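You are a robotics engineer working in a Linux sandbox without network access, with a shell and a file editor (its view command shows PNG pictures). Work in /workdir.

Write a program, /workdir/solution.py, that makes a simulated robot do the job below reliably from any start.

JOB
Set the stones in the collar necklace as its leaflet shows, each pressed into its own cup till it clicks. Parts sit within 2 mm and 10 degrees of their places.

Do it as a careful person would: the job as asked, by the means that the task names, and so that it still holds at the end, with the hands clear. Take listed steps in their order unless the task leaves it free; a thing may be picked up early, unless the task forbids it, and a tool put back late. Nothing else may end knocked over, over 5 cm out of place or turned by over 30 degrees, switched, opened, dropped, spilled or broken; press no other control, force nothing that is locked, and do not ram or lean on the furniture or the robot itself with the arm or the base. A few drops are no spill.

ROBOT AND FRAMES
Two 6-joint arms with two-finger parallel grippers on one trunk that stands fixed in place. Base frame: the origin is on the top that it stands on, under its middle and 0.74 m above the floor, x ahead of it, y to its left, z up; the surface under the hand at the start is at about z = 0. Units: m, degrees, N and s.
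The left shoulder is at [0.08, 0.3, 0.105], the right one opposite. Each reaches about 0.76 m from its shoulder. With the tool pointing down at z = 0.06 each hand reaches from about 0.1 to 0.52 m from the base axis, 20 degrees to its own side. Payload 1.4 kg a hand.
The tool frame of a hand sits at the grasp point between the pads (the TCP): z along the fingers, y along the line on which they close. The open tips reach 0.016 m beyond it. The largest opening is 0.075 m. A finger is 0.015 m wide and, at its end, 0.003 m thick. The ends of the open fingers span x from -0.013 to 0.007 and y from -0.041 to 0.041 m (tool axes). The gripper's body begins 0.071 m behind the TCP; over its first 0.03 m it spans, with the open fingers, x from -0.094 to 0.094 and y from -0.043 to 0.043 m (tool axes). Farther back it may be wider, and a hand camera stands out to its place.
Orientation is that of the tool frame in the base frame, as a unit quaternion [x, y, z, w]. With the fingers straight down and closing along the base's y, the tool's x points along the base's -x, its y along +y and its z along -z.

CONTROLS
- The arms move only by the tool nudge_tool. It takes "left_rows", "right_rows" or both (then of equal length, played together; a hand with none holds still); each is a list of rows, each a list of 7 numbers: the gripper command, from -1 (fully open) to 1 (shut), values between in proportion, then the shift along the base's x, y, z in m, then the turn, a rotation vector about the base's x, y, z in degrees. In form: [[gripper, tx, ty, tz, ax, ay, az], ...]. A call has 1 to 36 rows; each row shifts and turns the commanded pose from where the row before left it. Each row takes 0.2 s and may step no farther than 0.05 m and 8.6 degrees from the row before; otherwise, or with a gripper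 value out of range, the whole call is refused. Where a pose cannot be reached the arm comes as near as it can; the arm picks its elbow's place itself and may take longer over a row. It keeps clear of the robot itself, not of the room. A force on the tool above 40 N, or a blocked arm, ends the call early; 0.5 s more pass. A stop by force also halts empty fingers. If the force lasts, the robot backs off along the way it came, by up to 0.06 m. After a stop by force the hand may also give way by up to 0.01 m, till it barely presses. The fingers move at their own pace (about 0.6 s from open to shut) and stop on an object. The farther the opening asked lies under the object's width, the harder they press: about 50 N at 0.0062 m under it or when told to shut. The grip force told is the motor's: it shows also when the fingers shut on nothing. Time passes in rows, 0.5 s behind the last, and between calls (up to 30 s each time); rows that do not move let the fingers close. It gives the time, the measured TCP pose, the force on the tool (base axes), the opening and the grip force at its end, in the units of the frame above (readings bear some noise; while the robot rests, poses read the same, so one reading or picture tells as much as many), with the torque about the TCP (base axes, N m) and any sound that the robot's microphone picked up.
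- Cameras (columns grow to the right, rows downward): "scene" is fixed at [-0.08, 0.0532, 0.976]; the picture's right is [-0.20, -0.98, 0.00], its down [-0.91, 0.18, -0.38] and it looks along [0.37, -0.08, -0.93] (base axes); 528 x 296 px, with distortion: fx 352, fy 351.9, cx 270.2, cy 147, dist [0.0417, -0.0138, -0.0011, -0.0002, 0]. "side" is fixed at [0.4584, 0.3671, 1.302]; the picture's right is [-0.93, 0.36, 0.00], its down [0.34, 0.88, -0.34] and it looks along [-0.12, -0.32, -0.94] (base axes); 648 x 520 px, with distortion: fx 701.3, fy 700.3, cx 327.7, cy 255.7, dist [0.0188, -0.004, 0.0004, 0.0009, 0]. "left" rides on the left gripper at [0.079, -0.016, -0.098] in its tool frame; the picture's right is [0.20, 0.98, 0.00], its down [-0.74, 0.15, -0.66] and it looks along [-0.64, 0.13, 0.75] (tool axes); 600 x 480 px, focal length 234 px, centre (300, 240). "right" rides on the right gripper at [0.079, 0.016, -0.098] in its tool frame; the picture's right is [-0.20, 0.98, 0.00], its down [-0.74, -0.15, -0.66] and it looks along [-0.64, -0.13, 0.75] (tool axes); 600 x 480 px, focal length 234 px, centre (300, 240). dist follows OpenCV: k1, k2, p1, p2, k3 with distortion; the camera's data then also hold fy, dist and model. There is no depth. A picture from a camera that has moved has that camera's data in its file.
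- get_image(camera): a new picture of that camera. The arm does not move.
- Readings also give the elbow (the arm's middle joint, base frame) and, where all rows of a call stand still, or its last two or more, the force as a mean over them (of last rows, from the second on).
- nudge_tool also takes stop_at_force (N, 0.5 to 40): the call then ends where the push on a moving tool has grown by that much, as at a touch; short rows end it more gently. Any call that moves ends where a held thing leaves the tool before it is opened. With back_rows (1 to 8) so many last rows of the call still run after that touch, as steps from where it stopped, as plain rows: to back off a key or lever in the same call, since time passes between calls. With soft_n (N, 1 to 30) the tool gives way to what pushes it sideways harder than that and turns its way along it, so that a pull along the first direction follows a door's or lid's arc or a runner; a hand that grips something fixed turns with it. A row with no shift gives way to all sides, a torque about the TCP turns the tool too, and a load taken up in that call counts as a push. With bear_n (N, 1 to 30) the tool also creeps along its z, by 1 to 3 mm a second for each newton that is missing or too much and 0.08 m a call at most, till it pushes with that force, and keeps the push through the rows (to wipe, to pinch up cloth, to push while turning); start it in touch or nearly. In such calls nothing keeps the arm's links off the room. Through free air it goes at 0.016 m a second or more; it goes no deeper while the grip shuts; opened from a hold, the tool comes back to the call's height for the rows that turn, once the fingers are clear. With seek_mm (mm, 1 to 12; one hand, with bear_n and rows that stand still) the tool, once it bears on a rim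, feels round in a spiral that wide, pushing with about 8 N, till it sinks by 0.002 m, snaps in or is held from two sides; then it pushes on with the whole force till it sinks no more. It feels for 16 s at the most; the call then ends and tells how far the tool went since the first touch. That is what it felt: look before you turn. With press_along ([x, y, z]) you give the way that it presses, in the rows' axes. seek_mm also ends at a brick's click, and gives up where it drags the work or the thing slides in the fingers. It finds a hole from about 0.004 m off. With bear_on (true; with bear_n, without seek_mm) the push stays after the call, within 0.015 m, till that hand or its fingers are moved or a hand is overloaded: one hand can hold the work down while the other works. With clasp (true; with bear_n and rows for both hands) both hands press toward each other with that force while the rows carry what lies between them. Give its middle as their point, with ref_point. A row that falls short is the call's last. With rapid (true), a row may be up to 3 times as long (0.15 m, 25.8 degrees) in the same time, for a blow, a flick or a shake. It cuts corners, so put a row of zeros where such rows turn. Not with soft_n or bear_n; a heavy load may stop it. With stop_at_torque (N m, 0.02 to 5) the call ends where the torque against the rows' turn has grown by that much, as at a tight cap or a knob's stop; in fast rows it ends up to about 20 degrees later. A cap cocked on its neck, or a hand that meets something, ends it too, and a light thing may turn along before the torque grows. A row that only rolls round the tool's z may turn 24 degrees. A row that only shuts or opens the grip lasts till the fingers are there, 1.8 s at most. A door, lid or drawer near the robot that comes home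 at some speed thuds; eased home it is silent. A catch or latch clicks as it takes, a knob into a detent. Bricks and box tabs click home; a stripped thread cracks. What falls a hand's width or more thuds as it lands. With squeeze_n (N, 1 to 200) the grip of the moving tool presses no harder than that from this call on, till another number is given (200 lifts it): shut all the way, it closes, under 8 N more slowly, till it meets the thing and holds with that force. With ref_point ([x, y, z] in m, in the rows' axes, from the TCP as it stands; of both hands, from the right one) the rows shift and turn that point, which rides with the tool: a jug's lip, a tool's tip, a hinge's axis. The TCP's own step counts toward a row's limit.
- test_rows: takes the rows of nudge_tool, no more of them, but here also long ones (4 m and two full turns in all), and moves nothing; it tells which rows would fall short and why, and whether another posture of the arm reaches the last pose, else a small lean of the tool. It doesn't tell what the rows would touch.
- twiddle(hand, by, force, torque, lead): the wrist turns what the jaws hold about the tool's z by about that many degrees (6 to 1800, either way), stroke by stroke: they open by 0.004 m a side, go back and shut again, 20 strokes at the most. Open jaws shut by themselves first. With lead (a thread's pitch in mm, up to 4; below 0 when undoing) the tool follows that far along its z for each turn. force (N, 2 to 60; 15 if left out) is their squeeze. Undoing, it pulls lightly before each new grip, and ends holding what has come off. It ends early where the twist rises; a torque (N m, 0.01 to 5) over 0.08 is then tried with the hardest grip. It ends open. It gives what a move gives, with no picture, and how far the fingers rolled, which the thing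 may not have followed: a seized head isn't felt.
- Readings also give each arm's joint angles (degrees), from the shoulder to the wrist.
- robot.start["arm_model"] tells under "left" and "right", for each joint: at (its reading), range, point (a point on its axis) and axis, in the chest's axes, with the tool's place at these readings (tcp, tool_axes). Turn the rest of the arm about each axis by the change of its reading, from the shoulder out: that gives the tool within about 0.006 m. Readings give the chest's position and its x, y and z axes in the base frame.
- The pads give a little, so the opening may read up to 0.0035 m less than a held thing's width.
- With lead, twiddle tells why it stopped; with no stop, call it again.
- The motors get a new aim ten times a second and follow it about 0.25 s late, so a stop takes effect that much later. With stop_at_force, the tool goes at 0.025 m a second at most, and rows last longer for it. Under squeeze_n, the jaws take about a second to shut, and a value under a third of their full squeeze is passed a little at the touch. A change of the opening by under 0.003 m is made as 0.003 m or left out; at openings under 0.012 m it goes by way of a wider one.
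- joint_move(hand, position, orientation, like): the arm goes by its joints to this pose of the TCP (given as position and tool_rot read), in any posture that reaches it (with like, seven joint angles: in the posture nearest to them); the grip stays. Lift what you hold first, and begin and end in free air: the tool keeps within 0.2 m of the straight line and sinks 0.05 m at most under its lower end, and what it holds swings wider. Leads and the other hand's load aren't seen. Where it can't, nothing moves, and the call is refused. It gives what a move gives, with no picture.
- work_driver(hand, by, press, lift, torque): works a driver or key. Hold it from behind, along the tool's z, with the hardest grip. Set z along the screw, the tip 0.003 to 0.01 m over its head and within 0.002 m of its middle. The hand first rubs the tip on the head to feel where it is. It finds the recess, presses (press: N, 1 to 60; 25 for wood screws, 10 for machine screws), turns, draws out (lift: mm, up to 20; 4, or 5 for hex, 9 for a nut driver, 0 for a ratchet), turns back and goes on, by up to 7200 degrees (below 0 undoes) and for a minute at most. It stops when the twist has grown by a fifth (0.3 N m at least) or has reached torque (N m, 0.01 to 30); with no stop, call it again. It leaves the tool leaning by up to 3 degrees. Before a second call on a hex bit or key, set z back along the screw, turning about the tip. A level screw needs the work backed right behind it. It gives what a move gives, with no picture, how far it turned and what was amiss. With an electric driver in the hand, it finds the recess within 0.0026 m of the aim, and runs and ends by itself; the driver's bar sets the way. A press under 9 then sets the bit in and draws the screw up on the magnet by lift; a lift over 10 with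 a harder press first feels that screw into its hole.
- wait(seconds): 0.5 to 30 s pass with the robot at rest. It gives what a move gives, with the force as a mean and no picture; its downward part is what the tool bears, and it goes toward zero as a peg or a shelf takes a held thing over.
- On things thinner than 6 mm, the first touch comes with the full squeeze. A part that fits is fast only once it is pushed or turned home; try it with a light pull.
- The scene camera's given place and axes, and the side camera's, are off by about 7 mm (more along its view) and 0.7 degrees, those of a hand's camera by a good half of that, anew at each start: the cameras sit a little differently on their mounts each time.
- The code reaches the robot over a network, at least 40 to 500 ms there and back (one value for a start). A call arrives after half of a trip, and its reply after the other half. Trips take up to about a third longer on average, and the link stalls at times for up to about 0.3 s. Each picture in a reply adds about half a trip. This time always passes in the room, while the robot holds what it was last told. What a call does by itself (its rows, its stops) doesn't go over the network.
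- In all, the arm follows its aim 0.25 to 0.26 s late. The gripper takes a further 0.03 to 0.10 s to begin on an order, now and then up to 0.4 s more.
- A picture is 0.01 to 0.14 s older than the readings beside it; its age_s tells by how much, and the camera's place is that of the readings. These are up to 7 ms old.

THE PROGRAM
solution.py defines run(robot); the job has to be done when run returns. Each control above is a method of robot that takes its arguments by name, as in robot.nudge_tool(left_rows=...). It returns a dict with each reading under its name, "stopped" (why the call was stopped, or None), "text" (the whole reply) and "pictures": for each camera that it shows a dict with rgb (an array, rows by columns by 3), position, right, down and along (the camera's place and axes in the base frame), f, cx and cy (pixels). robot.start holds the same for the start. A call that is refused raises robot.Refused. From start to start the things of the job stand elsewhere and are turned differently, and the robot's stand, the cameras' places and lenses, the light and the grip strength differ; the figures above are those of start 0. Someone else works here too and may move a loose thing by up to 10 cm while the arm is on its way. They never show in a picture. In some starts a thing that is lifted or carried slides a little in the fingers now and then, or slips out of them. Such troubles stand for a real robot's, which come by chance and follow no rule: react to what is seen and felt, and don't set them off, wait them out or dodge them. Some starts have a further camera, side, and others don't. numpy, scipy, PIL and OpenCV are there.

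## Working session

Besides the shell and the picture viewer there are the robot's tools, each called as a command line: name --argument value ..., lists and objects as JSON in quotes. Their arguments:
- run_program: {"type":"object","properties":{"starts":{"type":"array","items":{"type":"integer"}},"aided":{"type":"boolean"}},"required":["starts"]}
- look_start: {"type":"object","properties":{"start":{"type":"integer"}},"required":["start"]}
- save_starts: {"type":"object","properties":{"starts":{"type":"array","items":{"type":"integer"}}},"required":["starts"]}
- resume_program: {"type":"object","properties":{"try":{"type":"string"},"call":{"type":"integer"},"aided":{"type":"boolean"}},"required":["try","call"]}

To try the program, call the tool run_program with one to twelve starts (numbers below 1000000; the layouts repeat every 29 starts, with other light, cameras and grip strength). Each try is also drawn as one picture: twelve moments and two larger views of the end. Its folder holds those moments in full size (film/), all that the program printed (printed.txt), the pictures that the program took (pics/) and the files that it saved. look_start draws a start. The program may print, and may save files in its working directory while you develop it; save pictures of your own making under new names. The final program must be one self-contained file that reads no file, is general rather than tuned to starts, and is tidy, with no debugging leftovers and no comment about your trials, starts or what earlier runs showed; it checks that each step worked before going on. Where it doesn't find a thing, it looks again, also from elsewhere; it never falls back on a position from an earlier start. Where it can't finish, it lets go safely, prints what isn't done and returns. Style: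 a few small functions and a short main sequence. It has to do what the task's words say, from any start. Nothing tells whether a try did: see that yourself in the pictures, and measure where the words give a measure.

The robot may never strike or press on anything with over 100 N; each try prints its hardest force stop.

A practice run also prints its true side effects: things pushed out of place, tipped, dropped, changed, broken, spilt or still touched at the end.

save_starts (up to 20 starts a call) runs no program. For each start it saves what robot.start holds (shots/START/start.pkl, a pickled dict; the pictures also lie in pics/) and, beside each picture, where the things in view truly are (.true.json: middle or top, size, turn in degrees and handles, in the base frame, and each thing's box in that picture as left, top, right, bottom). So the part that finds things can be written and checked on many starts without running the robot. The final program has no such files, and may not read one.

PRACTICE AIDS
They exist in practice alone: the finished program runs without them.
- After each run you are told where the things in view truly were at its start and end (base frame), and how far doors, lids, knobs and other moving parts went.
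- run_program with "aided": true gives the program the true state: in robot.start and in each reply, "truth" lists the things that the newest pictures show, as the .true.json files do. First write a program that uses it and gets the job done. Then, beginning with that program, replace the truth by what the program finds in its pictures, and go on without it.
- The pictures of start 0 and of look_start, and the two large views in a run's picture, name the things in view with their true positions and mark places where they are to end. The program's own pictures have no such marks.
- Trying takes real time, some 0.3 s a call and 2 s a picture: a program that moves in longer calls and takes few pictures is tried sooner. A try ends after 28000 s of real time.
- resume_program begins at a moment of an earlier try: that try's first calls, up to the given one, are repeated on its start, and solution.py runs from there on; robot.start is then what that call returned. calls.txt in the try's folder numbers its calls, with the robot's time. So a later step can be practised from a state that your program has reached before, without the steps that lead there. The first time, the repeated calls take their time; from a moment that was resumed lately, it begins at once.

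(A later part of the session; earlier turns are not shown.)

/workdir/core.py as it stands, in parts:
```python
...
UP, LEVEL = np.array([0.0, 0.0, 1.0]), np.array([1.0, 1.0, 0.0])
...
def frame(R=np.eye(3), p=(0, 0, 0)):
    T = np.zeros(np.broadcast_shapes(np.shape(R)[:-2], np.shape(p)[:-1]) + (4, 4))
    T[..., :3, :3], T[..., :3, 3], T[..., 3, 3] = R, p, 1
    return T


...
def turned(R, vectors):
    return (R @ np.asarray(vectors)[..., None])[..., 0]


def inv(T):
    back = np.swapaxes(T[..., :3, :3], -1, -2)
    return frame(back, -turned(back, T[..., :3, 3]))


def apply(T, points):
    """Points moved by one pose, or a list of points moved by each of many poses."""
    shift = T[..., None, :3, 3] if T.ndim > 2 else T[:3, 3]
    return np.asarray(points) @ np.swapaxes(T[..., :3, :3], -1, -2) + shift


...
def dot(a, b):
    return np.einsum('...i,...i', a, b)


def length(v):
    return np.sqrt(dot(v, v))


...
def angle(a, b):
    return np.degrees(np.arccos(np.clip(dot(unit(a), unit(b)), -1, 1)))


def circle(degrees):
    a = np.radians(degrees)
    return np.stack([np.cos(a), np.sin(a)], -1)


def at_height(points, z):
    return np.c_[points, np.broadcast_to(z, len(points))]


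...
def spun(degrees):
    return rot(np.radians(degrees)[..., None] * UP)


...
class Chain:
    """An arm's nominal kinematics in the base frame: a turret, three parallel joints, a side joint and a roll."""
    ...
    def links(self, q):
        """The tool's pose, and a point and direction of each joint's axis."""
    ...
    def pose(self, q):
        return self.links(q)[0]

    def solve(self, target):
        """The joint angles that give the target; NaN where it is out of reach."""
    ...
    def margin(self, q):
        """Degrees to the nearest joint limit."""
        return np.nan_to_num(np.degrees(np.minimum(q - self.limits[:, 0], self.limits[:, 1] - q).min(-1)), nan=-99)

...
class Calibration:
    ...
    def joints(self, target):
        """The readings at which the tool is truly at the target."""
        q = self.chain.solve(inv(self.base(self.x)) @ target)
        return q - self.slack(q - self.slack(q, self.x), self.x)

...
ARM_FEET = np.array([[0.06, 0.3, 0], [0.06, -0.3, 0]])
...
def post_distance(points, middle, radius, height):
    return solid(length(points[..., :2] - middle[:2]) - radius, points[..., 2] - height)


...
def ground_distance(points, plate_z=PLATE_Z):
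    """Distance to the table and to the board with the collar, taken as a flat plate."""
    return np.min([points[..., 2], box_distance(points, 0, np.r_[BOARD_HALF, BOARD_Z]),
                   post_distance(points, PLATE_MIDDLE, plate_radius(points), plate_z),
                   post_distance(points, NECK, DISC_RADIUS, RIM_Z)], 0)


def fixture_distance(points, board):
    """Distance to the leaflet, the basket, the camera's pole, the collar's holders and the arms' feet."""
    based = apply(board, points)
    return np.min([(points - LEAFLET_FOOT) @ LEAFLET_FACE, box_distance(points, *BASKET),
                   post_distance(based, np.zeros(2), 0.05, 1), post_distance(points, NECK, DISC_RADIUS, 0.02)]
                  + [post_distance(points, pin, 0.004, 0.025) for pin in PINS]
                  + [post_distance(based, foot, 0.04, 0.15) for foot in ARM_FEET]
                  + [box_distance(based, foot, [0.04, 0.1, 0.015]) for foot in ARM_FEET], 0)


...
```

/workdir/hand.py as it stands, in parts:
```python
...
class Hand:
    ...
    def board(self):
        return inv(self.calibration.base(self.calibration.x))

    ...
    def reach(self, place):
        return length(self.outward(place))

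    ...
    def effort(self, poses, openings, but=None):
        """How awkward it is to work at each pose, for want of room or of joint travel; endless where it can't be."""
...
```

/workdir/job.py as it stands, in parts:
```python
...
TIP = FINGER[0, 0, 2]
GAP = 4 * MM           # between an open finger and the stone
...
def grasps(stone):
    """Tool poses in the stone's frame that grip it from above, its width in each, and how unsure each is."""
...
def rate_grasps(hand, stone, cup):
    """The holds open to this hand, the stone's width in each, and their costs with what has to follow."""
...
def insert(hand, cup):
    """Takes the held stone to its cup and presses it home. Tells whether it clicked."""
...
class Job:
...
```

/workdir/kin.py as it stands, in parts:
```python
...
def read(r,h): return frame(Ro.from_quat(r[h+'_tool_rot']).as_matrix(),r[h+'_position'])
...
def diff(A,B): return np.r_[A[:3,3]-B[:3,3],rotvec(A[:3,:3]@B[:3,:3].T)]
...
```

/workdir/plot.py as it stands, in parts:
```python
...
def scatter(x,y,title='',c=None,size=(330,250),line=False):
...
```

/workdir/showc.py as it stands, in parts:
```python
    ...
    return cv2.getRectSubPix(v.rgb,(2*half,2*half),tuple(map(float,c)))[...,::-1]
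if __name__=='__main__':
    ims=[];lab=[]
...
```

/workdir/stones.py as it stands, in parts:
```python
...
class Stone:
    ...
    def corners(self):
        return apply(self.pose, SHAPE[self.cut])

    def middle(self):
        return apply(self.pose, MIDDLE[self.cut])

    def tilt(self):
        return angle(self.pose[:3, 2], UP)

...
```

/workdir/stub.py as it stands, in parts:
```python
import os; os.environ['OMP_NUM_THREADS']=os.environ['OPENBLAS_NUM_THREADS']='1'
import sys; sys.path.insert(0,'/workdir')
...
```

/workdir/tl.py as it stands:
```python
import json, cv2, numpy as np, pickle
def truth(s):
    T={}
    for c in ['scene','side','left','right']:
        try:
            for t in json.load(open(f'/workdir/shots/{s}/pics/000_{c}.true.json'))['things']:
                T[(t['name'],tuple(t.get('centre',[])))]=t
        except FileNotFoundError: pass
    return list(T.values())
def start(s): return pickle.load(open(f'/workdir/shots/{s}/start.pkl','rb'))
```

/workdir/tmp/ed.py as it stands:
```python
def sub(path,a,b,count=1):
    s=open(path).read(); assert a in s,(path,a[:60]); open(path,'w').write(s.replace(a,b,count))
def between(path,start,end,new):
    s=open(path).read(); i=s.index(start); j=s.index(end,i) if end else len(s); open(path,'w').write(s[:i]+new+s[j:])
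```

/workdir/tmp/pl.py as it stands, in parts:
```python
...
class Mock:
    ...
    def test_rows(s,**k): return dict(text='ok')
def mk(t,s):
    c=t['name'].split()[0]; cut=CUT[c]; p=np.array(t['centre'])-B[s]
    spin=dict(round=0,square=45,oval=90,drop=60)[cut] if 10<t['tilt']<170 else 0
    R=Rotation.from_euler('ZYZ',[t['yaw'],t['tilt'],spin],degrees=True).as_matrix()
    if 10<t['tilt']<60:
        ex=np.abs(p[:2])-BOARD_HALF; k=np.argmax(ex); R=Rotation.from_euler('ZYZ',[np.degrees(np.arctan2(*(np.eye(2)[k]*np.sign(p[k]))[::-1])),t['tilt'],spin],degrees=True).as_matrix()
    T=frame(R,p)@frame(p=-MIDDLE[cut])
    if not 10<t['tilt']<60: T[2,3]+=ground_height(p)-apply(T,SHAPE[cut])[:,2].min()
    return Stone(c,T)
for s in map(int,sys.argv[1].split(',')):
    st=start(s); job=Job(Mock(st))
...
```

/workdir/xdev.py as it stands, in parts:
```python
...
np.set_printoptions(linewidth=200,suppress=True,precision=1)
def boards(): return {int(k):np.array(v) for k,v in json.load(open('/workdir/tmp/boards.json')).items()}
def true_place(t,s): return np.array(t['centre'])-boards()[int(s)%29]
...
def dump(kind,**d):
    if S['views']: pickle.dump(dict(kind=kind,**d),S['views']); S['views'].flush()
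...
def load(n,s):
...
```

```bash
cd /workdir && cat > solution.py <<'EOF'
import os; os.environ['OMP_NUM_THREADS']=os.environ['OPENBLAS_NUM_THREADS']='1'
import sys; sys.path.insert(0,'/workdir')
from job import *
import pickle,time
def run(robot):
    c=Chain(robot.start,'left'); out=[]; t0=time.time(); rng=np.random.default_rng(1)
    while len(out)<900 and time.time()-t0<900:
        b=rng.choice([0,0,-45,-70]); h=rng.uniform(-120,120); t=rng.uniform(-45,25); l=rng.uniform(-50,50)*(rng.random()<0.7); z=rng.choice([0.005,0.005,0.035]); op=rng.choice([0.075,0.03])
        R=spun(np.array(b+h))@rot([0,-np.radians(t),0])@rot([np.radians(l),0,0])@np.diag([-1.,1,-1])
        r=np.arange(0.21,0.0,-0.004)
        P=frame(R,at_height(ARM_FEET[0,:2]+r[:,None]*circle(b),z))@frame(p=-TIP*UP)
        q=c.solve(P); ok=c.margin(q)>1
        if ok.sum()<5 or r[ok].min()>0.14: continue
        k=np.flatnonzero(ok); k=k[:np.flatnonzero(np.r_[np.diff(k)>1,True])[0]+1]
        if len(k)>31: k=np.r_[k[:len(k)-30:100],k[-30:]]
        path=np.r_[np.linspace(c.first,q[k[0]],6)[:-1],q[k]]
        poses=c.pose(path); g=float(1-2*op/0.075)
        rows=[[g,*s[:3].tolist(),*np.degrees(s[3:]).tolist()] for s in (gap(y,x) for x,y in zip(poses,poses[1:]))]
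        try: text=robot.test_rows(left_rows=rows)['text']
        except robot.Refused as e: text='REFUSED '+str(e)
        out.append(dict(b=b,h=h,t=t,l=l,z=z,op=op,r=np.r_[[9]*4,r[k]],q=path[1:],text=text[:text.find('time_s')] if 'time_s' in text else text))
    pickle.dump(out,open('oracle.pkl','wb')); print(len(out),time.time()-t0)
    for o in out[:3]: print(o['text'][:500])
EOF
```

```text
(no output)
```

run_program --starts '[7]' --aided true

```text
start 7: the program ran to its end; ended at 204 s after 900 calls; force stops 0; side effects: none; picture: runs/024_start7/film.png
truly, at the start (base frame, m): teal round stone middle [0.423, 0.227, 0.018], turned 21.0 degrees; teal round stone middle [0.376, 0.213, 0.018], turned 48.0 degrees; teal round stone middle [0.357, -0.097, 0.018], turned -80.0 degrees; red round stone middle [0.387, 0.28, 0.018], turned -80.0 degrees; red round stone middle [0.29, -0.104, 0.018], turned -82.0 degrees; white round stone middle [0.172, -0.121, 0.018], turned -73.0 degrees; white round stone middle [0.421, -0.122, 0.018], turned 156.0 degrees; purple square stone middle [0.335, 0.189, 0.017], turned -93.0 degrees; purple square stone middle [0.145, 0.196, 0.007], turned 116.0 degrees; green square stone middle [0.113, -0.097, 0.007], turned 98.0 degrees; green square stone middle [0.404, 0.173, 0.017], turned -107.0 degrees; blue oval stone middle [0.149, 0.292, 0.008], turned -64.0 degrees; pink drop stone middle [0.324, -0.249, 0.008], turned -45.0 degrees; teal t-shirt middle [0.306, -0.512, 0.036], its own corners (two of the hem, then the upper outer ends) [[0.31, -0.591, 0.005], [0.302, -0.519, 0.005], [0.404, -0.463, 0.005], [0.229, -0.567, 0.005]], the middle of its top edge [0.329, -0.428, 0.009], 20%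 lying open; short white ring cone middle [0.625, -0.345, 0.028], turned -90.0 degrees; short brown ring cone middle [0.625, 0.345, 0.028], turned -90.0 degrees
truly, at the end (base frame, m): teal round stone middle [0.423, 0.227, 0.018], turned 21.0 degrees; teal round stone middle [0.376, 0.213, 0.018], turned 48.0 degrees; teal round stone middle [0.357, -0.097, 0.018], turned -80.0 degrees; red round stone middle [0.387, 0.28, 0.018], turned -80.0 degrees; red round stone middle [0.29, -0.104, 0.018], turned -82.0 degrees; white round stone middle [0.172, -0.121, 0.018], turned -73.0 degrees; white round stone middle [0.421, -0.122, 0.018], turned 156.0 degrees; purple square stone middle [0.335, 0.189, 0.017], turned -93.0 degrees; purple square stone middle [0.145, 0.196, 0.007], turned 116.0 degrees; green square stone middle [0.113, -0.097, 0.007], turned 98.0 degrees; green square stone middle [0.404, 0.173, 0.017], turned -107.0 degrees; blue oval stone middle [0.149, 0.292, 0.008], turned -64.0 degrees; pink drop stone middle [0.324, -0.249, 0.008], turned -45.0 degrees; teal t-shirt middle [0.306, -0.512, 0.036], its own corners (two of the hem, then the upper outer ends) [[0.31, -0.591, 0.005], [0.302, -0.519, 0.005], [0.404, -0.463, 0.005], [0.229, -0.567, 0.005]], the middle of its top edge [0.329, -0.428, 0.009], 20% lying open; short white ring cone middle [0.625, -0.345, 0.028], turned -90.0 degrees; short brown ring cone middle [0.625, 0.345, 0.028], turned -90.0 degrees
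900 282.7410283088684
left hand would fall short: row 18, 19, 20, 21, 22, 23, 24, 25, 26, 27, 28, 29, 30, 31, 32, 33, 34, 35 (row 18: the arm would meet the robot's body; short by 0.004 m and 0.0 degrees; no clear posture reaches the last pose from here)
left hand would fall short: row 8, 9, 10, 11, 12, 13, 14, 15, 16, 17, 18, 19, 20, 21, 22, 23, 24, 25, 26, 27, 28, 29, 30, 31, 32, 33, 34, 35 (row 8: the arm would meet the robot's body; short by 0.004 m and 0.0 degrees; no clear posture reaches the last pose from here)
left hand would fall short: row 6, 7, 8, 9, 10, 11, 12, 13, 14, 15, 16, 17, 18, 19, 20, 21, 22, 23, 24, 25, 26, 27, 28, 29, 30, 31, 32, 33, 34, 35 (row 6: the arm would meet the robot's body; short by 0.03 m and 0.0 degrees; no clear posture reaches the last pose from here)
```

```bash
cd /workdir && cp stub.py solution.py && cat > tmp/orc.py <<'EOF'
import sys,re,pickle; sys.path.insert(0,'/workdir')
from job import *
from tl import start
np.set_printoptions(linewidth=200,suppress=True,precision=3)
O=pickle.load(open('/workdir/runs/024_start7/oracle.pkl','rb')); c=Chain(start(7),'left')
D=[]; from collections import Counter; why=Counter()
for o in O:
    m=re.search(r'\(row (\d+): (.*?);',o['text'])
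    why[m[2] if m else o['text'][:30]]+=1
    o['fail']=int(m[1])-1 if m and 'body' in m[2] else None
    o['other']=bool(m) and o['fail'] is None
if __name__=='__main__':
    print(why)
    def edge(o): return o['r'][-1] if o['fail'] is None else o['r'][o['fail']]+0.004 if o['fail']>4 else 9
    for lo,hi in ((-1,1),(10,30),(-30,-10),(30,50),(-50,-30)):
        print('lean',lo,hi)
        for t0 in range(-45,25,14):
            row=[]
            for h0 in range(-120,120,24):
                e=[(edge(o),o['fail'] is None) for o in O if lo<=o['l']<=hi and t0<=o['t']<t0+14 and h0<=o['h']<h0+24 and not o['other']]
                row.append('%4.0f%s'%(min(e)[0]*1e3,'j' if min(e)[1] else ' ') if e and min(e)[0]<1 else '   - ')
            print('%4d'%(t0+7),' '.join(row))
EOF
python3 tmp/orc.py
```

```text
Counter({"the arm would meet the robot's body": 899, 'every row is in reach': 1})
lean -1 1
 -38  170    98    82    78    70    66    58    62    74   106 
 -24  122    94    90   102    94    86    58    74    86   122 
 -10  122   122    98   122   122   122    70    74   106   122 
   4  122   122   122     -   122   114    82   106   122   122 
  18  134   130   126   122   130   146   118   134   126   130 
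lean 10 30
 -38  162     -   122   102     -    58    54    58    82    82 
 -24  146     -   154   122    82    34    50    74   102   122 
 -10  158   130   130   122   122    54    58    82    90     - 
   4  138   150   126   122   122   106    74    94    98   106 
  18  146   146   130   162   150    94    90     -   102    98 
lean -30 -10
 -38  154    66   110    62    58    82    78    78   122   134 
 -24  118    82    78    74   102   106    94    98   122   122 
 -10  110   102    66    70   122   118    98   106     -   122 
   4  122   102     -   110   122   122   122   134   122   154 
  18  118   114    98   114   122   122   122   142   142   166 
lean 30 50
 -38    -   146   122   122    26    34    46    58    62    74 
 -24    -   158     -   170    86    42    54    70    74    70 
 -10    -     -   194     -   106    46    62    70     -    86 
   4  170   190   158   122   122    66     -    70    70    78 
  18    -   154   190     -    86    82    78    78    74   106 
lean -50 -30
 -38   74    58    54    42    50     -    90   114   122   122 
 -24    -    70     -   102    42   114   118   122     -     - 
 -10   70    70    74    62    54   122   122   122   142   174 
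   4   74   122    70    78    66   122   122   122   126   166 
  18   86    82    74     -     -   122   178   122   162     - 
```

```bash
cd /workdir && cat > tmp/orc2.py <<'EOF'
import sys; sys.path.insert(0,'/workdir/tmp')
from orc import *
from scipy.optimize import least_squares
B=[o for o in O if o['fail'] and o['fail']>5 and abs(o['r'][o['fail']-1]-o['r'][o['fail']]-0.004)<1e-6]
Q=np.array([(o['q'][o['fail']]+o['q'][o['fail']-1])/2 for o in B]); T,P,A=c.links(Q); print(len(B))
foot=ARM_FEET[0]
def seg(p,a,b):
    d=b-a; t=np.clip(dot(p-a,d)/dot(d,d),0,1); return length(p-a-t[...,None]*d),t
cam=apply(T,[[0.079,-0.016,-0.098]])[:,0]
d1,t1=seg(cam,P[:,1],P[:,2]); d0,t0=seg(cam,foot+0*cam,foot+0.105*UP+0*cam)
print('cam-upper',np.percentile(d1,[0,5,25,50,75,95])); print('cam-col',np.percentile(d0,[0,5,25,50,75,95]))
import matplotlib; matplotlib.use('Agg'); import matplotlib.pyplot as plt
# camera position in the turret frame
R=rot(Q[:,0,None]*UP); loc=turned(R,cam-foot); tip=turned(R,apply(T,[TIP*UP])[:,0]-foot); el=turned(R,P[:,2]-foot)
f,a=plt.subplots(1,3,figsize=(17,6))
s=a[0].scatter(loc[:,0],loc[:,1],c=loc[:,2],s=9); plt.colorbar(s); a[0].axis('equal'); a[0].grid(); a[0].set_title('camera in turret frame, colour z')
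s=a[1].scatter(length(loc[:,:2]),loc[:,2],c=np.degrees(Q[:,1]),s=9); plt.colorbar(s); a[1].axis('equal'); a[1].grid(); a[1].set_title('r,z colour shoulder angle')
s=a[2].scatter(tip[:,0],tip[:,1],c=[o['op'] for o in B],s=9); a[2].axis('equal'); a[2].grid(); a[2].set_title('tip, colour opening')
plt.tight_layout(); plt.savefig('/workdir/tmp/orc.png',dpi=75)
EOF
python3 tmp/orc2.py
```

```text
576
cam-upper [0.043 0.052 0.066 0.096 0.138 0.181]
cam-col [0.062 0.074 0.092 0.115 0.157 0.197]Traceback (most recent call last):
  File "/workdir/tmp/orc2.py", line 12, in <module>
    import matplotlib; matplotlib.use('Agg'); import matplotlib.pyplot as plt
    ^^^^^^^^^^^^^^^^^
ModuleNotFoundError: No module named 'matplotlib'
```

```bash
cd /workdir && cat > tmp/orc2.py <<'EOF'
import sys; sys.path.insert(0,'/workdir/tmp')
from orc import *
from scipy.optimize import least_squares
B=[o for o in O if o['fail'] and o['fail']>5 and abs(o['r'][o['fail']-1]-o['r'][o['fail']]-0.004)<1e-6]
Q=np.array([(o['q'][o['fail']]+o['q'][o['fail']-1])/2 for o in B]); T,P,A=c.links(Q); op=np.array([o['op'] for o in B])
foot=ARM_FEET[0]
def seg(p,a,b):
    d=b-a; t=np.clip(dot(p-a,d)/dot(d,d),0,1); return length(p-a-t[...,None]*d)
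def parts(x,T,P,op):
    S=x[4:].reshape(-1,4); pts=apply(T,S[:,:3])
    d=np.stack([seg(pts,P[:,1,None],P[:,2,None])-x[0], post_distance(pts,foot,x[1],x[2]), length(pts-P[:,1,None])-x[3]],-1)-S[:,3,None]
    return d
def f(x): return parts(x,T,P,op).reshape(len(T),-1).min(1)
x0=np.r_[0.03,0.04,0.07,0.04, 0.079,-0.016,-0.098,0.03, 0.05,0,-0.13,0.02, -0.03,0.05,-0.1,0.02, -0.03,-0.05,-0.1,0.02, -0.044,0,-0.19,0.035, -0.08,0,-0.09,0.02, 0,0.04,0,0.01, 0,-0.04,0,0.01,0.079,-0.04,-0.098,0.02]
best=None; rng=np.random.default_rng(0)
for k in range(6):
    r=least_squares(lambda x:np.r_[f(x)/0.002,(x-x0)/0.03],(best.x if best and k%2 else x0)+rng.normal(0,0.008*(k>0),len(x0)),loss='soft_l1',max_nfev=60)
    if best is None or r.cost<best.cost: best=r
x=best.x; e=f(x); print(best.cost,np.percentile(np.abs(e),[50,75,90,97,100])*1e3); print(x[:4]); print(x[4:].reshape(-1,4))
d=parts(x,T,P,op); k=d.reshape(len(T),-1).argmin(1); print(np.bincount(k,minlength=d[0].size).reshape(d[0].shape))
print('op effect',e[op>0.05].mean(),e[op<0.05].mean())
EOF
python3 tmp/orc2.py
```

```text
1235.2967622396259 [ 3.032  6.454 12.42  24.01  78.502]
[0.038 0.033 0.059 0.045]
[[ 0.078 -0.019 -0.109  0.023]
 [ 0.061 -0.012 -0.125  0.015]
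 [-0.017  0.047 -0.063  0.029]
 [-0.021 -0.027 -0.059  0.043]
 [-0.042  0.    -0.158  0.032]
 [-0.08  -0.    -0.09   0.02 ]
 [-0.002  0.033  0.005  0.022]
 [ 0.009 -0.141 -0.081 -0.015]
 [ 0.121 -0.153 -0.107  0.012]]
[[119   0  29]
 [  2   0   6]
 [  0   3 150]
 [  0   0  93]
 [  0   0  21]
 [  0   0   0]
 [  0  61  22]
 [ 24   2  11]
 [ 31   1   1]]
op effect 0.0012926873712009975 0.002039409813268442
```

```bash
cd /workdir && python3 - <<'EOF'
import sys; sys.path.insert(0,'tmp')
from ed import *
sub('core.py',"post_distance(based, foot, 0.04, 0.15)","post_distance(based, foot, 0.035, 0.05)")
s=open('tmp/pl.py').read(); i=s.index('for s in map')
open('tmp/plb.py','w').write(s[:i]+'''
SPH=np.array([[0.078,-0.019,-0.109,0.023],[0.061,-0.012,-0.125,0.015],[-0.017,0.047,-0.063,0.029],[-0.021,-0.027,-0.059,0.043],[-0.042,0,-0.158,0.032],[-0.002,0.033,0.005,0.022],[-0.002,-0.033,0.005,0.022]])
def seg(p,a,b):
    d=b-a; t=np.clip(dot(p-a,d)/dot(d,d),0,1); return length(p-a-t[...,None]*d)
def selfgap(h,q):
    T,P,A=h.chain.links(q); sg=1 if h.side=='left' else -1; pts=apply(T,SPH[:,:3]*[1,sg,1]); foot=ARM_FEET[int(sg<0)]
    d=np.stack([seg(pts,P[:,1,None],P[:,2,None])-0.038,post_distance(pts,foot,0.033,0.059),length(pts-P[:,1,None])-0.045],-1)-SPH[:,3,None]
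    return d.reshape(len(q),-1).min(1)
def setup(s):
    job=Job(Mock(start(s)))
    for h in job.hands: h.calibration.nominal_base=inv(frame(p=B[s])); h.aim=h.q=PARKED
    job.stones+=[mk(t,s) for t in truth(s) if 'stone' in t['name']]
    return job
''')
open('tmp/pl2.py','w').write('''
import sys; sys.path.insert(0,'/workdir/tmp')
from plb import *
for s in map(int,sys.argv[1].split(',')):
    job=setup(s); near=[(st,h) for st in job.stones for h in job.hands if h.reach(st.middle())<0.112]
    job.stones[:]=[st for st,h in near]+[st for st in job.stones if st.colour in ('pink','blue') and all(st is not n for n,h in near)]
    for st,h in near:
        holds,widths,costs=rate_grasps(h,st,None); T=st.pose@holds; q=h.joints(T); g=selfgap(h,q) if len(q) else np.zeros(0)
        print(s,st.colour,'tilt %.0f r %.3f'%(st.tilt(),h.reach(st.middle())),'n',len(holds),'allowed',(g>0).sum(),(g>0.008).sum())
        for k in list(np.argsort(-g)[:2])+[k for k in np.argsort(costs) if g[k]>0][:2]:
            print('    gap %.0f cost %.0f rank %d slant %.0f lean %.0f w %.0f'%(g[k]*1e3,costs[k],(costs<costs[k]).sum(),angle(T[k,:3,2],-UP),np.degrees(np.arcsin(T[k,2,1])),widths[k]*1e3),np.degrees(q[k]).round())
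''')
EOF
time python3 tmp/pl2.py 7,16,18,28,1; python3 - <<'EOF'
import sys; sys.path.insert(0,'/workdir')
from tl import truth
for s in (28,16,18):
    for t in truth(s):
        if 'stone' in t['name'] and t['centre'][0]<0.26 and abs(t['centre'][1])>0.15: print(s,t['name'],t['centre'],t['tilt'],t['yaw'],t.get('size'))
EOF
```

```text
7 blue tilt 0 r 0.089 n 1554 allowed 17 0
    gap 7 cost 402 rank 753 slant 20 lean 0 w 29 [-11.  -5. 141.  63.  85.  14.]
    gap 5 cost 61 rank 0 slant 30 lean 0 w 26 [-41.  -1. 145.  63.  76.  26.]
    gap 5 cost 61 rank 0 slant 30 lean 0 w 26 [-41.  -1. 145.  63.  76.  26.]
    gap 5 cost 65 rank 2 slant 30 lean 0 w 26 [-42.  -1. 145.  63.  76.  26.]
16 purple tilt 0 r 0.095 n 2259 allowed 194 107
    gap 24 cost 85 rank 182 slant 35 lean 0 w 21 [ 21.  12. 134.  68.  81.  13.]
    gap 24 cost 82 rank 169 slant 35 lean 0 w 21 [ 21.  12. 134.  68.  81.  13.]
    gap 4 cost 58 rank 6 slant 35 lean 0 w 23 [ 48.  15. 131.  69.  91.  -2.]
    gap 5 cost 60 rank 7 slant 35 lean 0 w 23 [ 48.  15. 131.  69.  91.  -2.]
16 blue tilt 33 r 0.101 n 799 allowed 4 1
    gap 10 cost 60 rank 0 slant 32 lean 0 w 29 [  2.  12. 130.  70.  89.   2.]
    gap 5 cost 66 rank 2 slant 27 lean 0 w 29 [  2.   6. 133.  68.  89.   2.]
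    gap 10 cost 60 rank 0 slant 32 lean 0 w 29 [  2.  12. 130.  70.  89.   2.]
    gap 4 cost 64 rank 1 slant 27 lean 0 w 29 [  2.   6. 133.  68.  89.   2.]
18 purple tilt 0 r 0.102 n 165 allowed 5 1
    gap 9 cost 108 rank 6 slant 5 lean 0 w 24 [  3. -22. 147.  60.  88.  27.]
    gap 4 cost 509 rank 127 slant 10 lean 0 w 23 [  6. -14. 143.  61.  87.  15.]
    gap 9 cost 108 rank 6 slant 5 lean 0 w 24 [  3. -22. 147.  60.  88.  27.]
    gap 2 cost 125 rank 10 slant 0 lean 0 w 24 [  6. -28. 149.  59.  90.  30.]
28 white tilt 90 r 0.067 n 316 allowed 0 0
    gap -11 cost 68 rank 1 slant 38 lean -15 w 16 [-54.   8. 141.  68.  84.  33.]
    gap -11 cost 116 rank 7 slant 40 lean 0 w 16 [-64.  10. 143.  66.  77.  15.]
1 white tilt 0 r 0.111 n 513 allowed 103 36
    gap 25 cost 51 rank 8 slant 15 lean 0 w 16 [ 11.  -9. 142.  61.  83.  26.]
    gap 25 cost 54 rank 12 slant 15 lean 0 w 16 [ 10.  -9. 142.  61.  83.  26.]
    gap 12 cost 46 rank 0 slant 5 lean 0 w 16 [ 16. -21. 147.  58.  87.  31.]
    gap 18 cost 47 rank 1 slant 10 lean 0 w 16 [ 13. -15. 144.  59.  85.  28.]
1 purple tilt 0 r 0.104 n 2224 allowed 285 83
    gap 26 cost 75 rank 163 slant 20 lean 0 w 21 [  8.  -5. 141.  63.  82.  22.]
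    gap 22 cost 74 rank 161 slant 15 lean 0 w 21 [  9. -10. 143.  61.  84.  24.]
    gap 2 cost 38 rank 0 slant 15 lean 0 w 17 [ 58. -12. 145.  60.  98. -31.]
    gap 2 cost 39 rank 1 slant 15 lean 0 w 17 [ 57. -13. 145.  61.  98. -31.]
28 white round stone [0.125, -0.316, 0.008] 90 -84.0 [0.016, 0.016, 0.015]
28 blue oval stone [0.185, 0.177, 0.009] 145 -103.0 [0.022, 0.03, 0.015]
28 pink drop stone [0.256, -0.409, 0.008] 0 129.0 [0.019, 0.028, 0.015]
16 purple square stone [0.127, 0.233, 0.007] 0 -65.0 [0.024, 0.024, 0.014]
16 green square stone [0.242, -0.236, 0.007] 0 -158.0 [0.024, 0.024, 0.014]
16 blue oval stone [0.161, 0.291, 0.013] 33 -46.0 [0.022, 0.03, 0.015]
18 purple square stone [0.157, 0.27, 0.007] 0 -66.0 [0.024, 0.024, 0.014]
18 green square stone [0.118, -0.166, 0.007] 0 -11.0 [0.024, 0.024, 0.014]
18 blue oval stone [0.229, 0.317, 0.008] 0 43.0 [0.022, 0.03, 0.015]
real	0m5.716s
user	0m5.559s
sys	0m0.275s
```

```bash
cd /workdir && python3 - <<'EOF'
import sys; sys.path.insert(0,'tmp')
from ed import *
for f in ('tmp/pl.py','tmp/plb.py'):
    sub(f,"[t['yaw'],t['tilt'],spin]","[t['yaw']+90*(spin==0 and cut!='round')+float(__import__('os').environ.get('DY',0))*(t['tilt']==90),t['tilt'],spin]")
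open('tmp/pl3.py','w').write('''
import sys; sys.path.insert(0,'/workdir/tmp')
from plb import *
for s in map(int,sys.argv[1].split(',')):
    job=setup(s); near=[(st,h) for st in job.stones for h in job.hands if h.reach(st.middle())<0.103]
    job.stones[:]=[st for st,h in near]+[st for st in job.stones if st.colour in ('pink','blue') and all(st is not n for n,h in near)]
    for st,h in near:
      H,W,F=grasps(st); print(s,st.colour,'tilt %.0f r %.3f'%(st.tilt(),h.reach(st.middle())),len(H))
      for off in (0,-10,10,-20,20):
        holds=H@frame(p=[0,off*MM,0]); T=st.pose@holds; op=W+2*GAP+2*abs(off)*MM; e=h.effort(T,op,st)+np.where(op>WIDEST,np.inf,0); ok=np.isfinite(e)
        slid=st.corners()+off*MM*T[ok,None,:3,1]*LEVEL+1.5*MM*UP
        free=np.minimum(ground_distance(slid),fixture_distance(slid,h.board())).min(-1)>0 if off else np.ones(ok.sum(),bool)
        T,e,f,w=T[ok][free],e[ok][free],F[ok][free],W[ok][free]; q=h.joints(T)
        if not len(q): print('  off',off,'none'); continue
        g=selfgap(h,q); k=np.argmax(g-0.0003*f)
        print('  off',off,'n',len(g),'allowed',(g>0).sum(),(g>0.008).sum(),'best gap %.0f flaw %.0f eff %.0f slant %.0f lean %.0f w %.0f'%(g[k]*1e3,f[k],e[k],angle(T[k,:3,2],-UP),np.degrees(np.arcsin(T[k,2,1])),w[k]*1e3),np.degrees(q[k]).round())
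''')
EOF
python3 tmp/pl3.py 7,16,18,28; for d in 45 90 135; do DY=$d python3 tmp/pl3.py 28; done; grep -h "white.*tilt 90" runs/0*_start{28,57}/log.txt | head -3
```

```text
7 blue tilt 0 r 0.089 9192
  off 0 n 1292 allowed 27 3 best gap 9 flaw 11 eff 64 slant 15 lean 0 w 22 [-18. -14. 146.  62.  84.  23.]
  off -10 n 783 allowed 4 0 best gap 7 flaw 9 eff 128 slant 5 lean 0 w 22 [ -3. -24. 148.  60.  88.  23.]
  off 10 n 943 allowed 16 0 best gap 8 flaw 11 eff 128 slant 15 lean 0 w 22 [-21. -15. 146.  62.  85.  20.]
  off -20 n 298 allowed 3 0 best gap 3 flaw 17 eff 424 slant 10 lean 0 w 22 [  5. -16. 145.  61.  87.  16.]
  off 20 n 466 allowed 7 0 best gap 0 flaw 9 eff 448 slant 10 lean 0 w 22 [-23. -22. 149.  62.  87.  18.]
16 purple tilt 0 r 0.095 9192
  off 0 n 2259 allowed 194 107 best gap 24 flaw 11 eff 43 slant 35 lean 0 w 21 [ 21.  12. 135.  67.  81.  13.]
  off -10 n 1114 allowed 240 145 best gap 31 flaw 11 eff 23 slant 35 lean 0 w 21 [ 24.  13. 134.  67.  79.  15.]
  off 10 n 1561 allowed 129 28 best gap 15 flaw 13 eff 135 slant 30 lean 0 w 21 [ 19.   7. 137.  66.  83.  12.]
  off -20 n 757 allowed 316 209 best gap 38 flaw 13 eff 15 slant 30 lean 0 w 21 [ 27.   8. 135.  65.  79.  19.]
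  off 20 n 294 allowed 0 0 best gap -5 flaw 17 eff 179 slant 10 lean 0 w 23 [ 14. -23. 149.  62.  86.  24.]
16 blue tilt 33 r 0.101 8348
  off 0 n 799 allowed 4 1 best gap 10 flaw 13 eff 12 slant 32 lean 0 w 29 [  2.  12. 130.  70.  89.   2.]
  off -10 n 262 allowed 8 3 best gap 14 flaw 13 eff 14 slant 32 lean 0 w 29 [  5.  12. 130.  70.  88.   4.]
  off 10 n 261 allowed 3 0 best gap 8 flaw 13 eff 10 slant 32 lean 0 w 29 [ -0.  12. 130.  70.  90.  -0.]
  off -20 none
  off 20 none
18 purple tilt 0 r 0.102 9192
  off 0 n 165 allowed 5 1 best gap 9 flaw 25 eff 57 slant 5 lean 0 w 24 [  3. -22. 147.  60.  88.  27.]
  off -10 n 98 allowed 14 0 best gap 7 flaw 25 eff 145 slant 5 lean 0 w 23 [ 11. -20. 146.  59.  88.  20.]
  off 10 n 138 allowed 3 0 best gap 8 flaw 25 eff 121 slant 5 lean 0 w 24 [ -1. -24. 148.  61.  88.  23.]
  off -20 n 78 allowed 7 0 best gap 7 flaw 13 eff 414 slant 15 lean 0 w 21 [ 18.  -6. 140.  61.  87.  12.]
  off 20 n 236 allowed 3 0 best gap -4 flaw 3 eff 58 slant 25 lean 0 w 17 [ 14.   5. 134.  65.  93.  -6.]
28 white tilt 90 r 0.067 3748
  off 0 n 316 allowed 0 0 best gap -12 flaw 1 eff 84 slant 40 lean 0 w 16 [-64.  10. 143.  65.  77.  15.]
  off -10 n 144 allowed 0 0 best gap -21 flaw 15 eff 362 slant 35 lean -0 w 15 [ -3.   9. 138.  67.  95.  -8.]
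  off 10 n 156 allowed 0 0 best gap -5 flaw 1 eff 40 slant 30 lean 0 w 16 [-58.  -2. 146.  64.  78.  22.]
  off -20 n 73 allowed 0 0 best gap -18 flaw 15 eff 265 slant 35 lean -0 w 15 [ -6.   9. 138.  67.  97. -10.]
  off 20 n 83 allowed 0 0 best gap -3 flaw 1 eff 353 slant 33 lean 15 w 16 [-66.  -7. 149.  64.  69.   9.]
28 white tilt 90 r 0.067 3748
  off 0 n 267 allowed 9 4 best gap 11 flaw 6 eff 105 slant 33 lean -15 w 16 [-20.   6. 139.  68.  93.  24.]
  off -10 n 58 allowed 9 5 best gap 12 flaw 6 eff 247 slant 33 lean -15 w 16 [-23.   5. 139.  69.  94.  21.]
  off 10 n 162 allowed 1 0 best gap 0 flaw 6 eff 764 slant 30 lean -0 w 16 [-28.   3. 140.  66.  84.  10.]
  off -20 n 39 allowed 6 0 best gap 5 flaw 1 eff 582 slant 33 lean -15 w 16 [-26.   4. 140.  69.  96.  19.]
  off 20 n 88 allowed 6 0 best gap 3 flaw 0 eff 246 slant 15 lean -0 w 16 [-21. -16. 147.  63.  85.  18.]
28 white tilt 90 r 0.067 3748
  off 0 n 304 allowed 0 0 best gap -14 flaw 6 eff 161 slant 33 lean 15 w 16 [-11.   6. 138.  68.  86. -22.]
  off -10 n 207 allowed 0 0 best gap -20 flaw 1 eff 307 slant 35 lean -0 w 16 [ -3.   9. 138.  67.  95.  -8.]
  off 10 n 211 allowed 0 0 best gap -4 flaw 15 eff 40 slant 30 lean 0 w 15 [-58.  -2. 146.  63.  78.  22.]
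  off -20 n 147 allowed 0 0 best gap -19 flaw 1 eff 286 slant 35 lean -0 w 16 [ -6.   9. 138.  68.  97. -10.]
  off 20 n 162 allowed 0 0 best gap -18 flaw 1 eff 59 slant 35 lean -0 w 16 [  5.   9. 138.  68.  90.  -1.]
28 white tilt 90 r 0.067 3748
  off 0 n 253 allowed 0 0 best gap -3 flaw 14 eff 332 slant 35 lean 0 w 15 [-31.   9. 138.  67.  85.   7.]
  off -10 n 64 allowed 0 0 best gap -13 flaw 0 eff 56 slant 20 lean -0 w 16 [ 23. -14. 149.  63.  99. -27.]
  off 10 n 92 allowed 0 0 best gap -2 flaw 14 eff 654 slant 25 lean 0 w 15 [-27.  -3. 143.  64.  85.  11.]
  off -20 n 7 allowed 0 0 best gap -31 flaw 1 eff 543 slant 21 lean -15 w 16 [ 33. -26. 153.  64. 109. -14.]
  off 20 n 35 allowed 2 0 best gap 4 flaw 15 eff 214 slant 15 lean 0 w 15 [-21. -16. 147.  63.  85.  18.]
            white [-184.8 -196.1    7.7] tilt 90 yaw -83 | true[-0.  0.  0.] tilt 90 yaw -84
   643 #355      fit_stone: [(115, 32), (116, 31), (117, 52)] score 0.46 lead 0.08 match 1.00 white [-183.9 -196.2    7.9] tilt 88 yaw -31 | true[-1.  0.  0.] tilt 90 yaw -84
            white [-184.5 -196.2    7.6] tilt 90 yaw -89 | true[-0.  0.  0.] tilt 90 yaw -84grep: runs/0*_start28/log.txt: No such file or directory
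```

```bash
cd /workdir && cat > tmp/orc3.py <<'EOF'
import sys; sys.path.insert(0,'/workdir/tmp')
from orc import *
from scipy.optimize import least_squares
B=[o for o in O if o['fail'] and o['fail']>5 and abs(o['r'][o['fail']-1]-o['r'][o['fail']]-0.004)<1e-6 and abs(o['l'])<25]
Q=np.array([(o['q'][o['fail']]+o['q'][o['fail']-1])/2 for o in B]); T,P,A=c.links(Q); print(len(B))
def seg(p,a,b):
    d=b-a; t=np.clip(dot(p-a,d)/dot(d,d),0,1); return length(p-a-t[...,None]*d)
foot=np.broadcast_to(ARM_FEET[0],(len(T),1,3))
def parts(x):
    S=x[4:].reshape(-1,4); pts=apply(T,S[:,:3]); sh=P[:,1,None]; ax=A[:,1,None]
    return np.stack([seg(pts,sh,P[:,2,None])-0.03, seg(pts,sh-x[0]*ax,sh+x[1]*ax)-x[2], seg(pts,foot,foot+0.05*UP)-x[3]],-1)-S[:,3,None]
def f(x): return parts(x).reshape(len(T),-1).min(1)
x0=np.r_[0.02,0.02,0.035,0.04, 0.079,-0.03,-0.098,0.025, 0.079,-0.0,-0.098,0.025, -0.03,0.05,-0.08,0.02, -0.03,-0.05,-0.08,0.02, 0.0,0.03,-0.08,0.02, 0,-0.03,-0.08,0.02, 0,0.04,0,0.01, 0,-0.04,0,0.01]
best=None; rng=np.random.default_rng(0)
for k in range(14):
    r=least_squares(lambda x:np.r_[f(x)/0.002,(x-x0)/0.015],(best.x if best and k%2 else x0)+rng.normal(0,0.008*(k>0),len(x0)),loss='soft_l1',max_nfev=60)
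    if best is None or r.cost<best.cost: best=r
x=best.x; e=f(x); print(best.cost,np.percentile(np.abs(e),[50,75,90,97,100])*1e3); print(x[:4]); print(x[4:].reshape(-1,4))
d=parts(x); k=d.reshape(len(T),-1).argmin(1); print(np.bincount(k,minlength=d[0].size).reshape(d[0].shape))
for i in np.argsort(-np.abs(e))[:12]: o=B[i]; print('%.0f'%(e[i]*1e3),{k:round(float(o[k]),3) for k in 'bhtlz'},o['r'][o['fail']].round(3),np.degrees(Q[i]).round())
print()
for o in sorted([o for o in O if o['fail'] and abs(o['l'])<12 and o['z']<0.01 and o['fail']>5],key=lambda o:o['r'][o['fail']])[:25]: print({k:round(float(o[k]),0) for k in 'bhtl'},o['r'][o['fail']-1].round(3))
EOF
python3 tmp/orc3.py
```

```text
369
544.7046426285949 [ 2.456  5.327  9.463 14.928 31.602]
[ 0.007 -0.001  0.045  0.033]
[[ 0.078 -0.026 -0.073  0.009]
 [ 0.088 -0.02  -0.129  0.027]
 [-0.016  0.047 -0.063  0.027]
 [-0.019 -0.025 -0.059  0.044]
 [-0.005  0.03  -0.081  0.015]
 [-0.002 -0.028 -0.078  0.019]
 [ 0.     0.035 -0.005  0.021]
 [ 0.031 -0.317  0.026  0.138]]
[[  2  47   0]
 [ 47  12   0]
 [  0 113   1]
 [  0  70   0]
 [  0   2   0]
 [  0   0   0]
 [  0  15  25]
 [  0   2  33]]
-32 {'b': -45.0, 'h': -93.076, 't': -44.664, 'l': -0.0, 'z': 0.005} 0.182 [ 87.  19. 133.  60. 123. -41.]
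30 {'b': -45.0, 'h': 3.095, 't': -40.405, 'l': 22.284, 'z': 0.035} 0.098 [ 59.  21. 124.  80. 101.  13.]
26 {'b': -70.0, 'h': 22.978, 't': -29.653, 'l': 3.527, 'z': 0.035} 0.098 [ 60.   6. 129.  74.  87.  11.]
25 {'b': -45.0, 'h': -46.003, 't': -9.057, 'l': -23.928, 'z': 0.005} 0.11 [ 45.   3. 135.  66.  80. -46.]
22 {'b': -70.0, 'h': 36.664, 't': -16.249, 'l': 24.436, 'z': 0.005} 0.078 [ 72.   2. 139.  67.  99.  38.]
22 {'b': -70.0, 'h': -109.605, 't': 3.782, 'l': -13.889, 'z': 0.035} 0.138 [ 85. -15. 136.  73.  87. -96.]
19 {'b': -45.0, 'h': 96.185, 't': 24.726, 'l': -12.799, 'z': 0.005} 0.162 [ 62. -30. 151.  56. 118. 109.]
19 {'b': -70.0, 'h': 35.097, 't': -25.486, 'l': 21.137, 'z': 0.035} 0.09 [ 67.   6. 130.  76.  95.  29.]
19 {'b': -45.0, 'h': -10.73, 't': -44.374, 'l': 1.918, 'z': 0.035} 0.102 [ 53.  22. 122.  80.  94.  -2.]
17 {'b': -70.0, 'h': 79.808, 't': -38.253, 'l': -5.164, 'z': 0.005} 0.106 [ 19.   8. 143.  62.  68.  24.]
16 {'b': -70.0, 'h': 6.091, 't': -17.39, 'l': 18.551, 'z': 0.035} 0.106 [ 83.  -1. 132.  72. 102.  19.]
15 {'b': -45.0, 'h': -70.533, 't': -21.56, 'l': -0.0, 'z': 0.005} 0.138 [ 75.  -1. 139.  59. 104. -38.]

{'b': -45.0, 'h': 38.0, 't': -35.0, 'l': -0.0} 0.058
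{'b': -45.0, 'h': 25.0, 't': -39.0, 'l': 9.0} 0.058
{'b': -45.0, 'h': 46.0, 't': -20.0, 'l': 0.0} 0.058
{'b': -45.0, 'h': 61.0, 't': -35.0, 'l': 0.0} 0.062
{'b': 0.0, 'h': 41.0, 't': -30.0, 'l': 1.0} 0.062
{'b': -45.0, 'h': 47.0, 't': -19.0, 'l': 8.0} 0.062
{'b': 0.0, 'h': 45.0, 't': -22.0, 'l': 0.0} 0.066
{'b': 0.0, 'h': 41.0, 't': -17.0, 'l': -0.0} 0.066
{'b': -45.0, 'h': 61.0, 't': -33.0, 'l': 0.0} 0.066
{'b': 0.0, 'h': 17.0, 't': -40.0, 'l': 0.0} 0.066
{'b': 0.0, 'h': 56.0, 't': -41.0, 'l': 1.0} 0.07
{'b': 0.0, 'h': 43.0, 't': -15.0, 'l': 0.0} 0.07
{'b': -45.0, 'h': 48.0, 't': -17.0, 'l': -0.0} 0.07
{'b': -70.0, 'h': 61.0, 't': -36.0, 'l': -0.0} 0.07
{'b': 0.0, 'h': 18.0, 't': -37.0, 'l': -0.0} 0.07
{'b': -70.0, 'h': 67.0, 't': -38.0, 'l': -0.0} 0.07
{'b': 0.0, 'h': 26.0, 't': -27.0, 'l': 0.0} 0.074
{'b': -45.0, 'h': 14.0, 't': -30.0, 'l': 12.0} 0.074
{'b': -45.0, 'h': 6.0, 't': -41.0, 'l': -0.0} 0.074
{'b': 0.0, 'h': 51.0, 't': -18.0, 'l': -0.0} 0.074
{'b': 0.0, 'h': 55.0, 't': -38.0, 'l': -0.0} 0.074
{'b': 0.0, 'h': 49.0, 't': -16.0, 'l': -0.0} 0.074
{'b': -45.0, 'h': 73.0, 't': -38.0, 'l': 0.0} 0.074
{'b': 0.0, 'h': 48.0, 't': -24.0, 'l': -2.0} 0.074
{'b': -70.0, 'h': 56.0, 't': -32.0, 'l': -11.0} 0.078
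```

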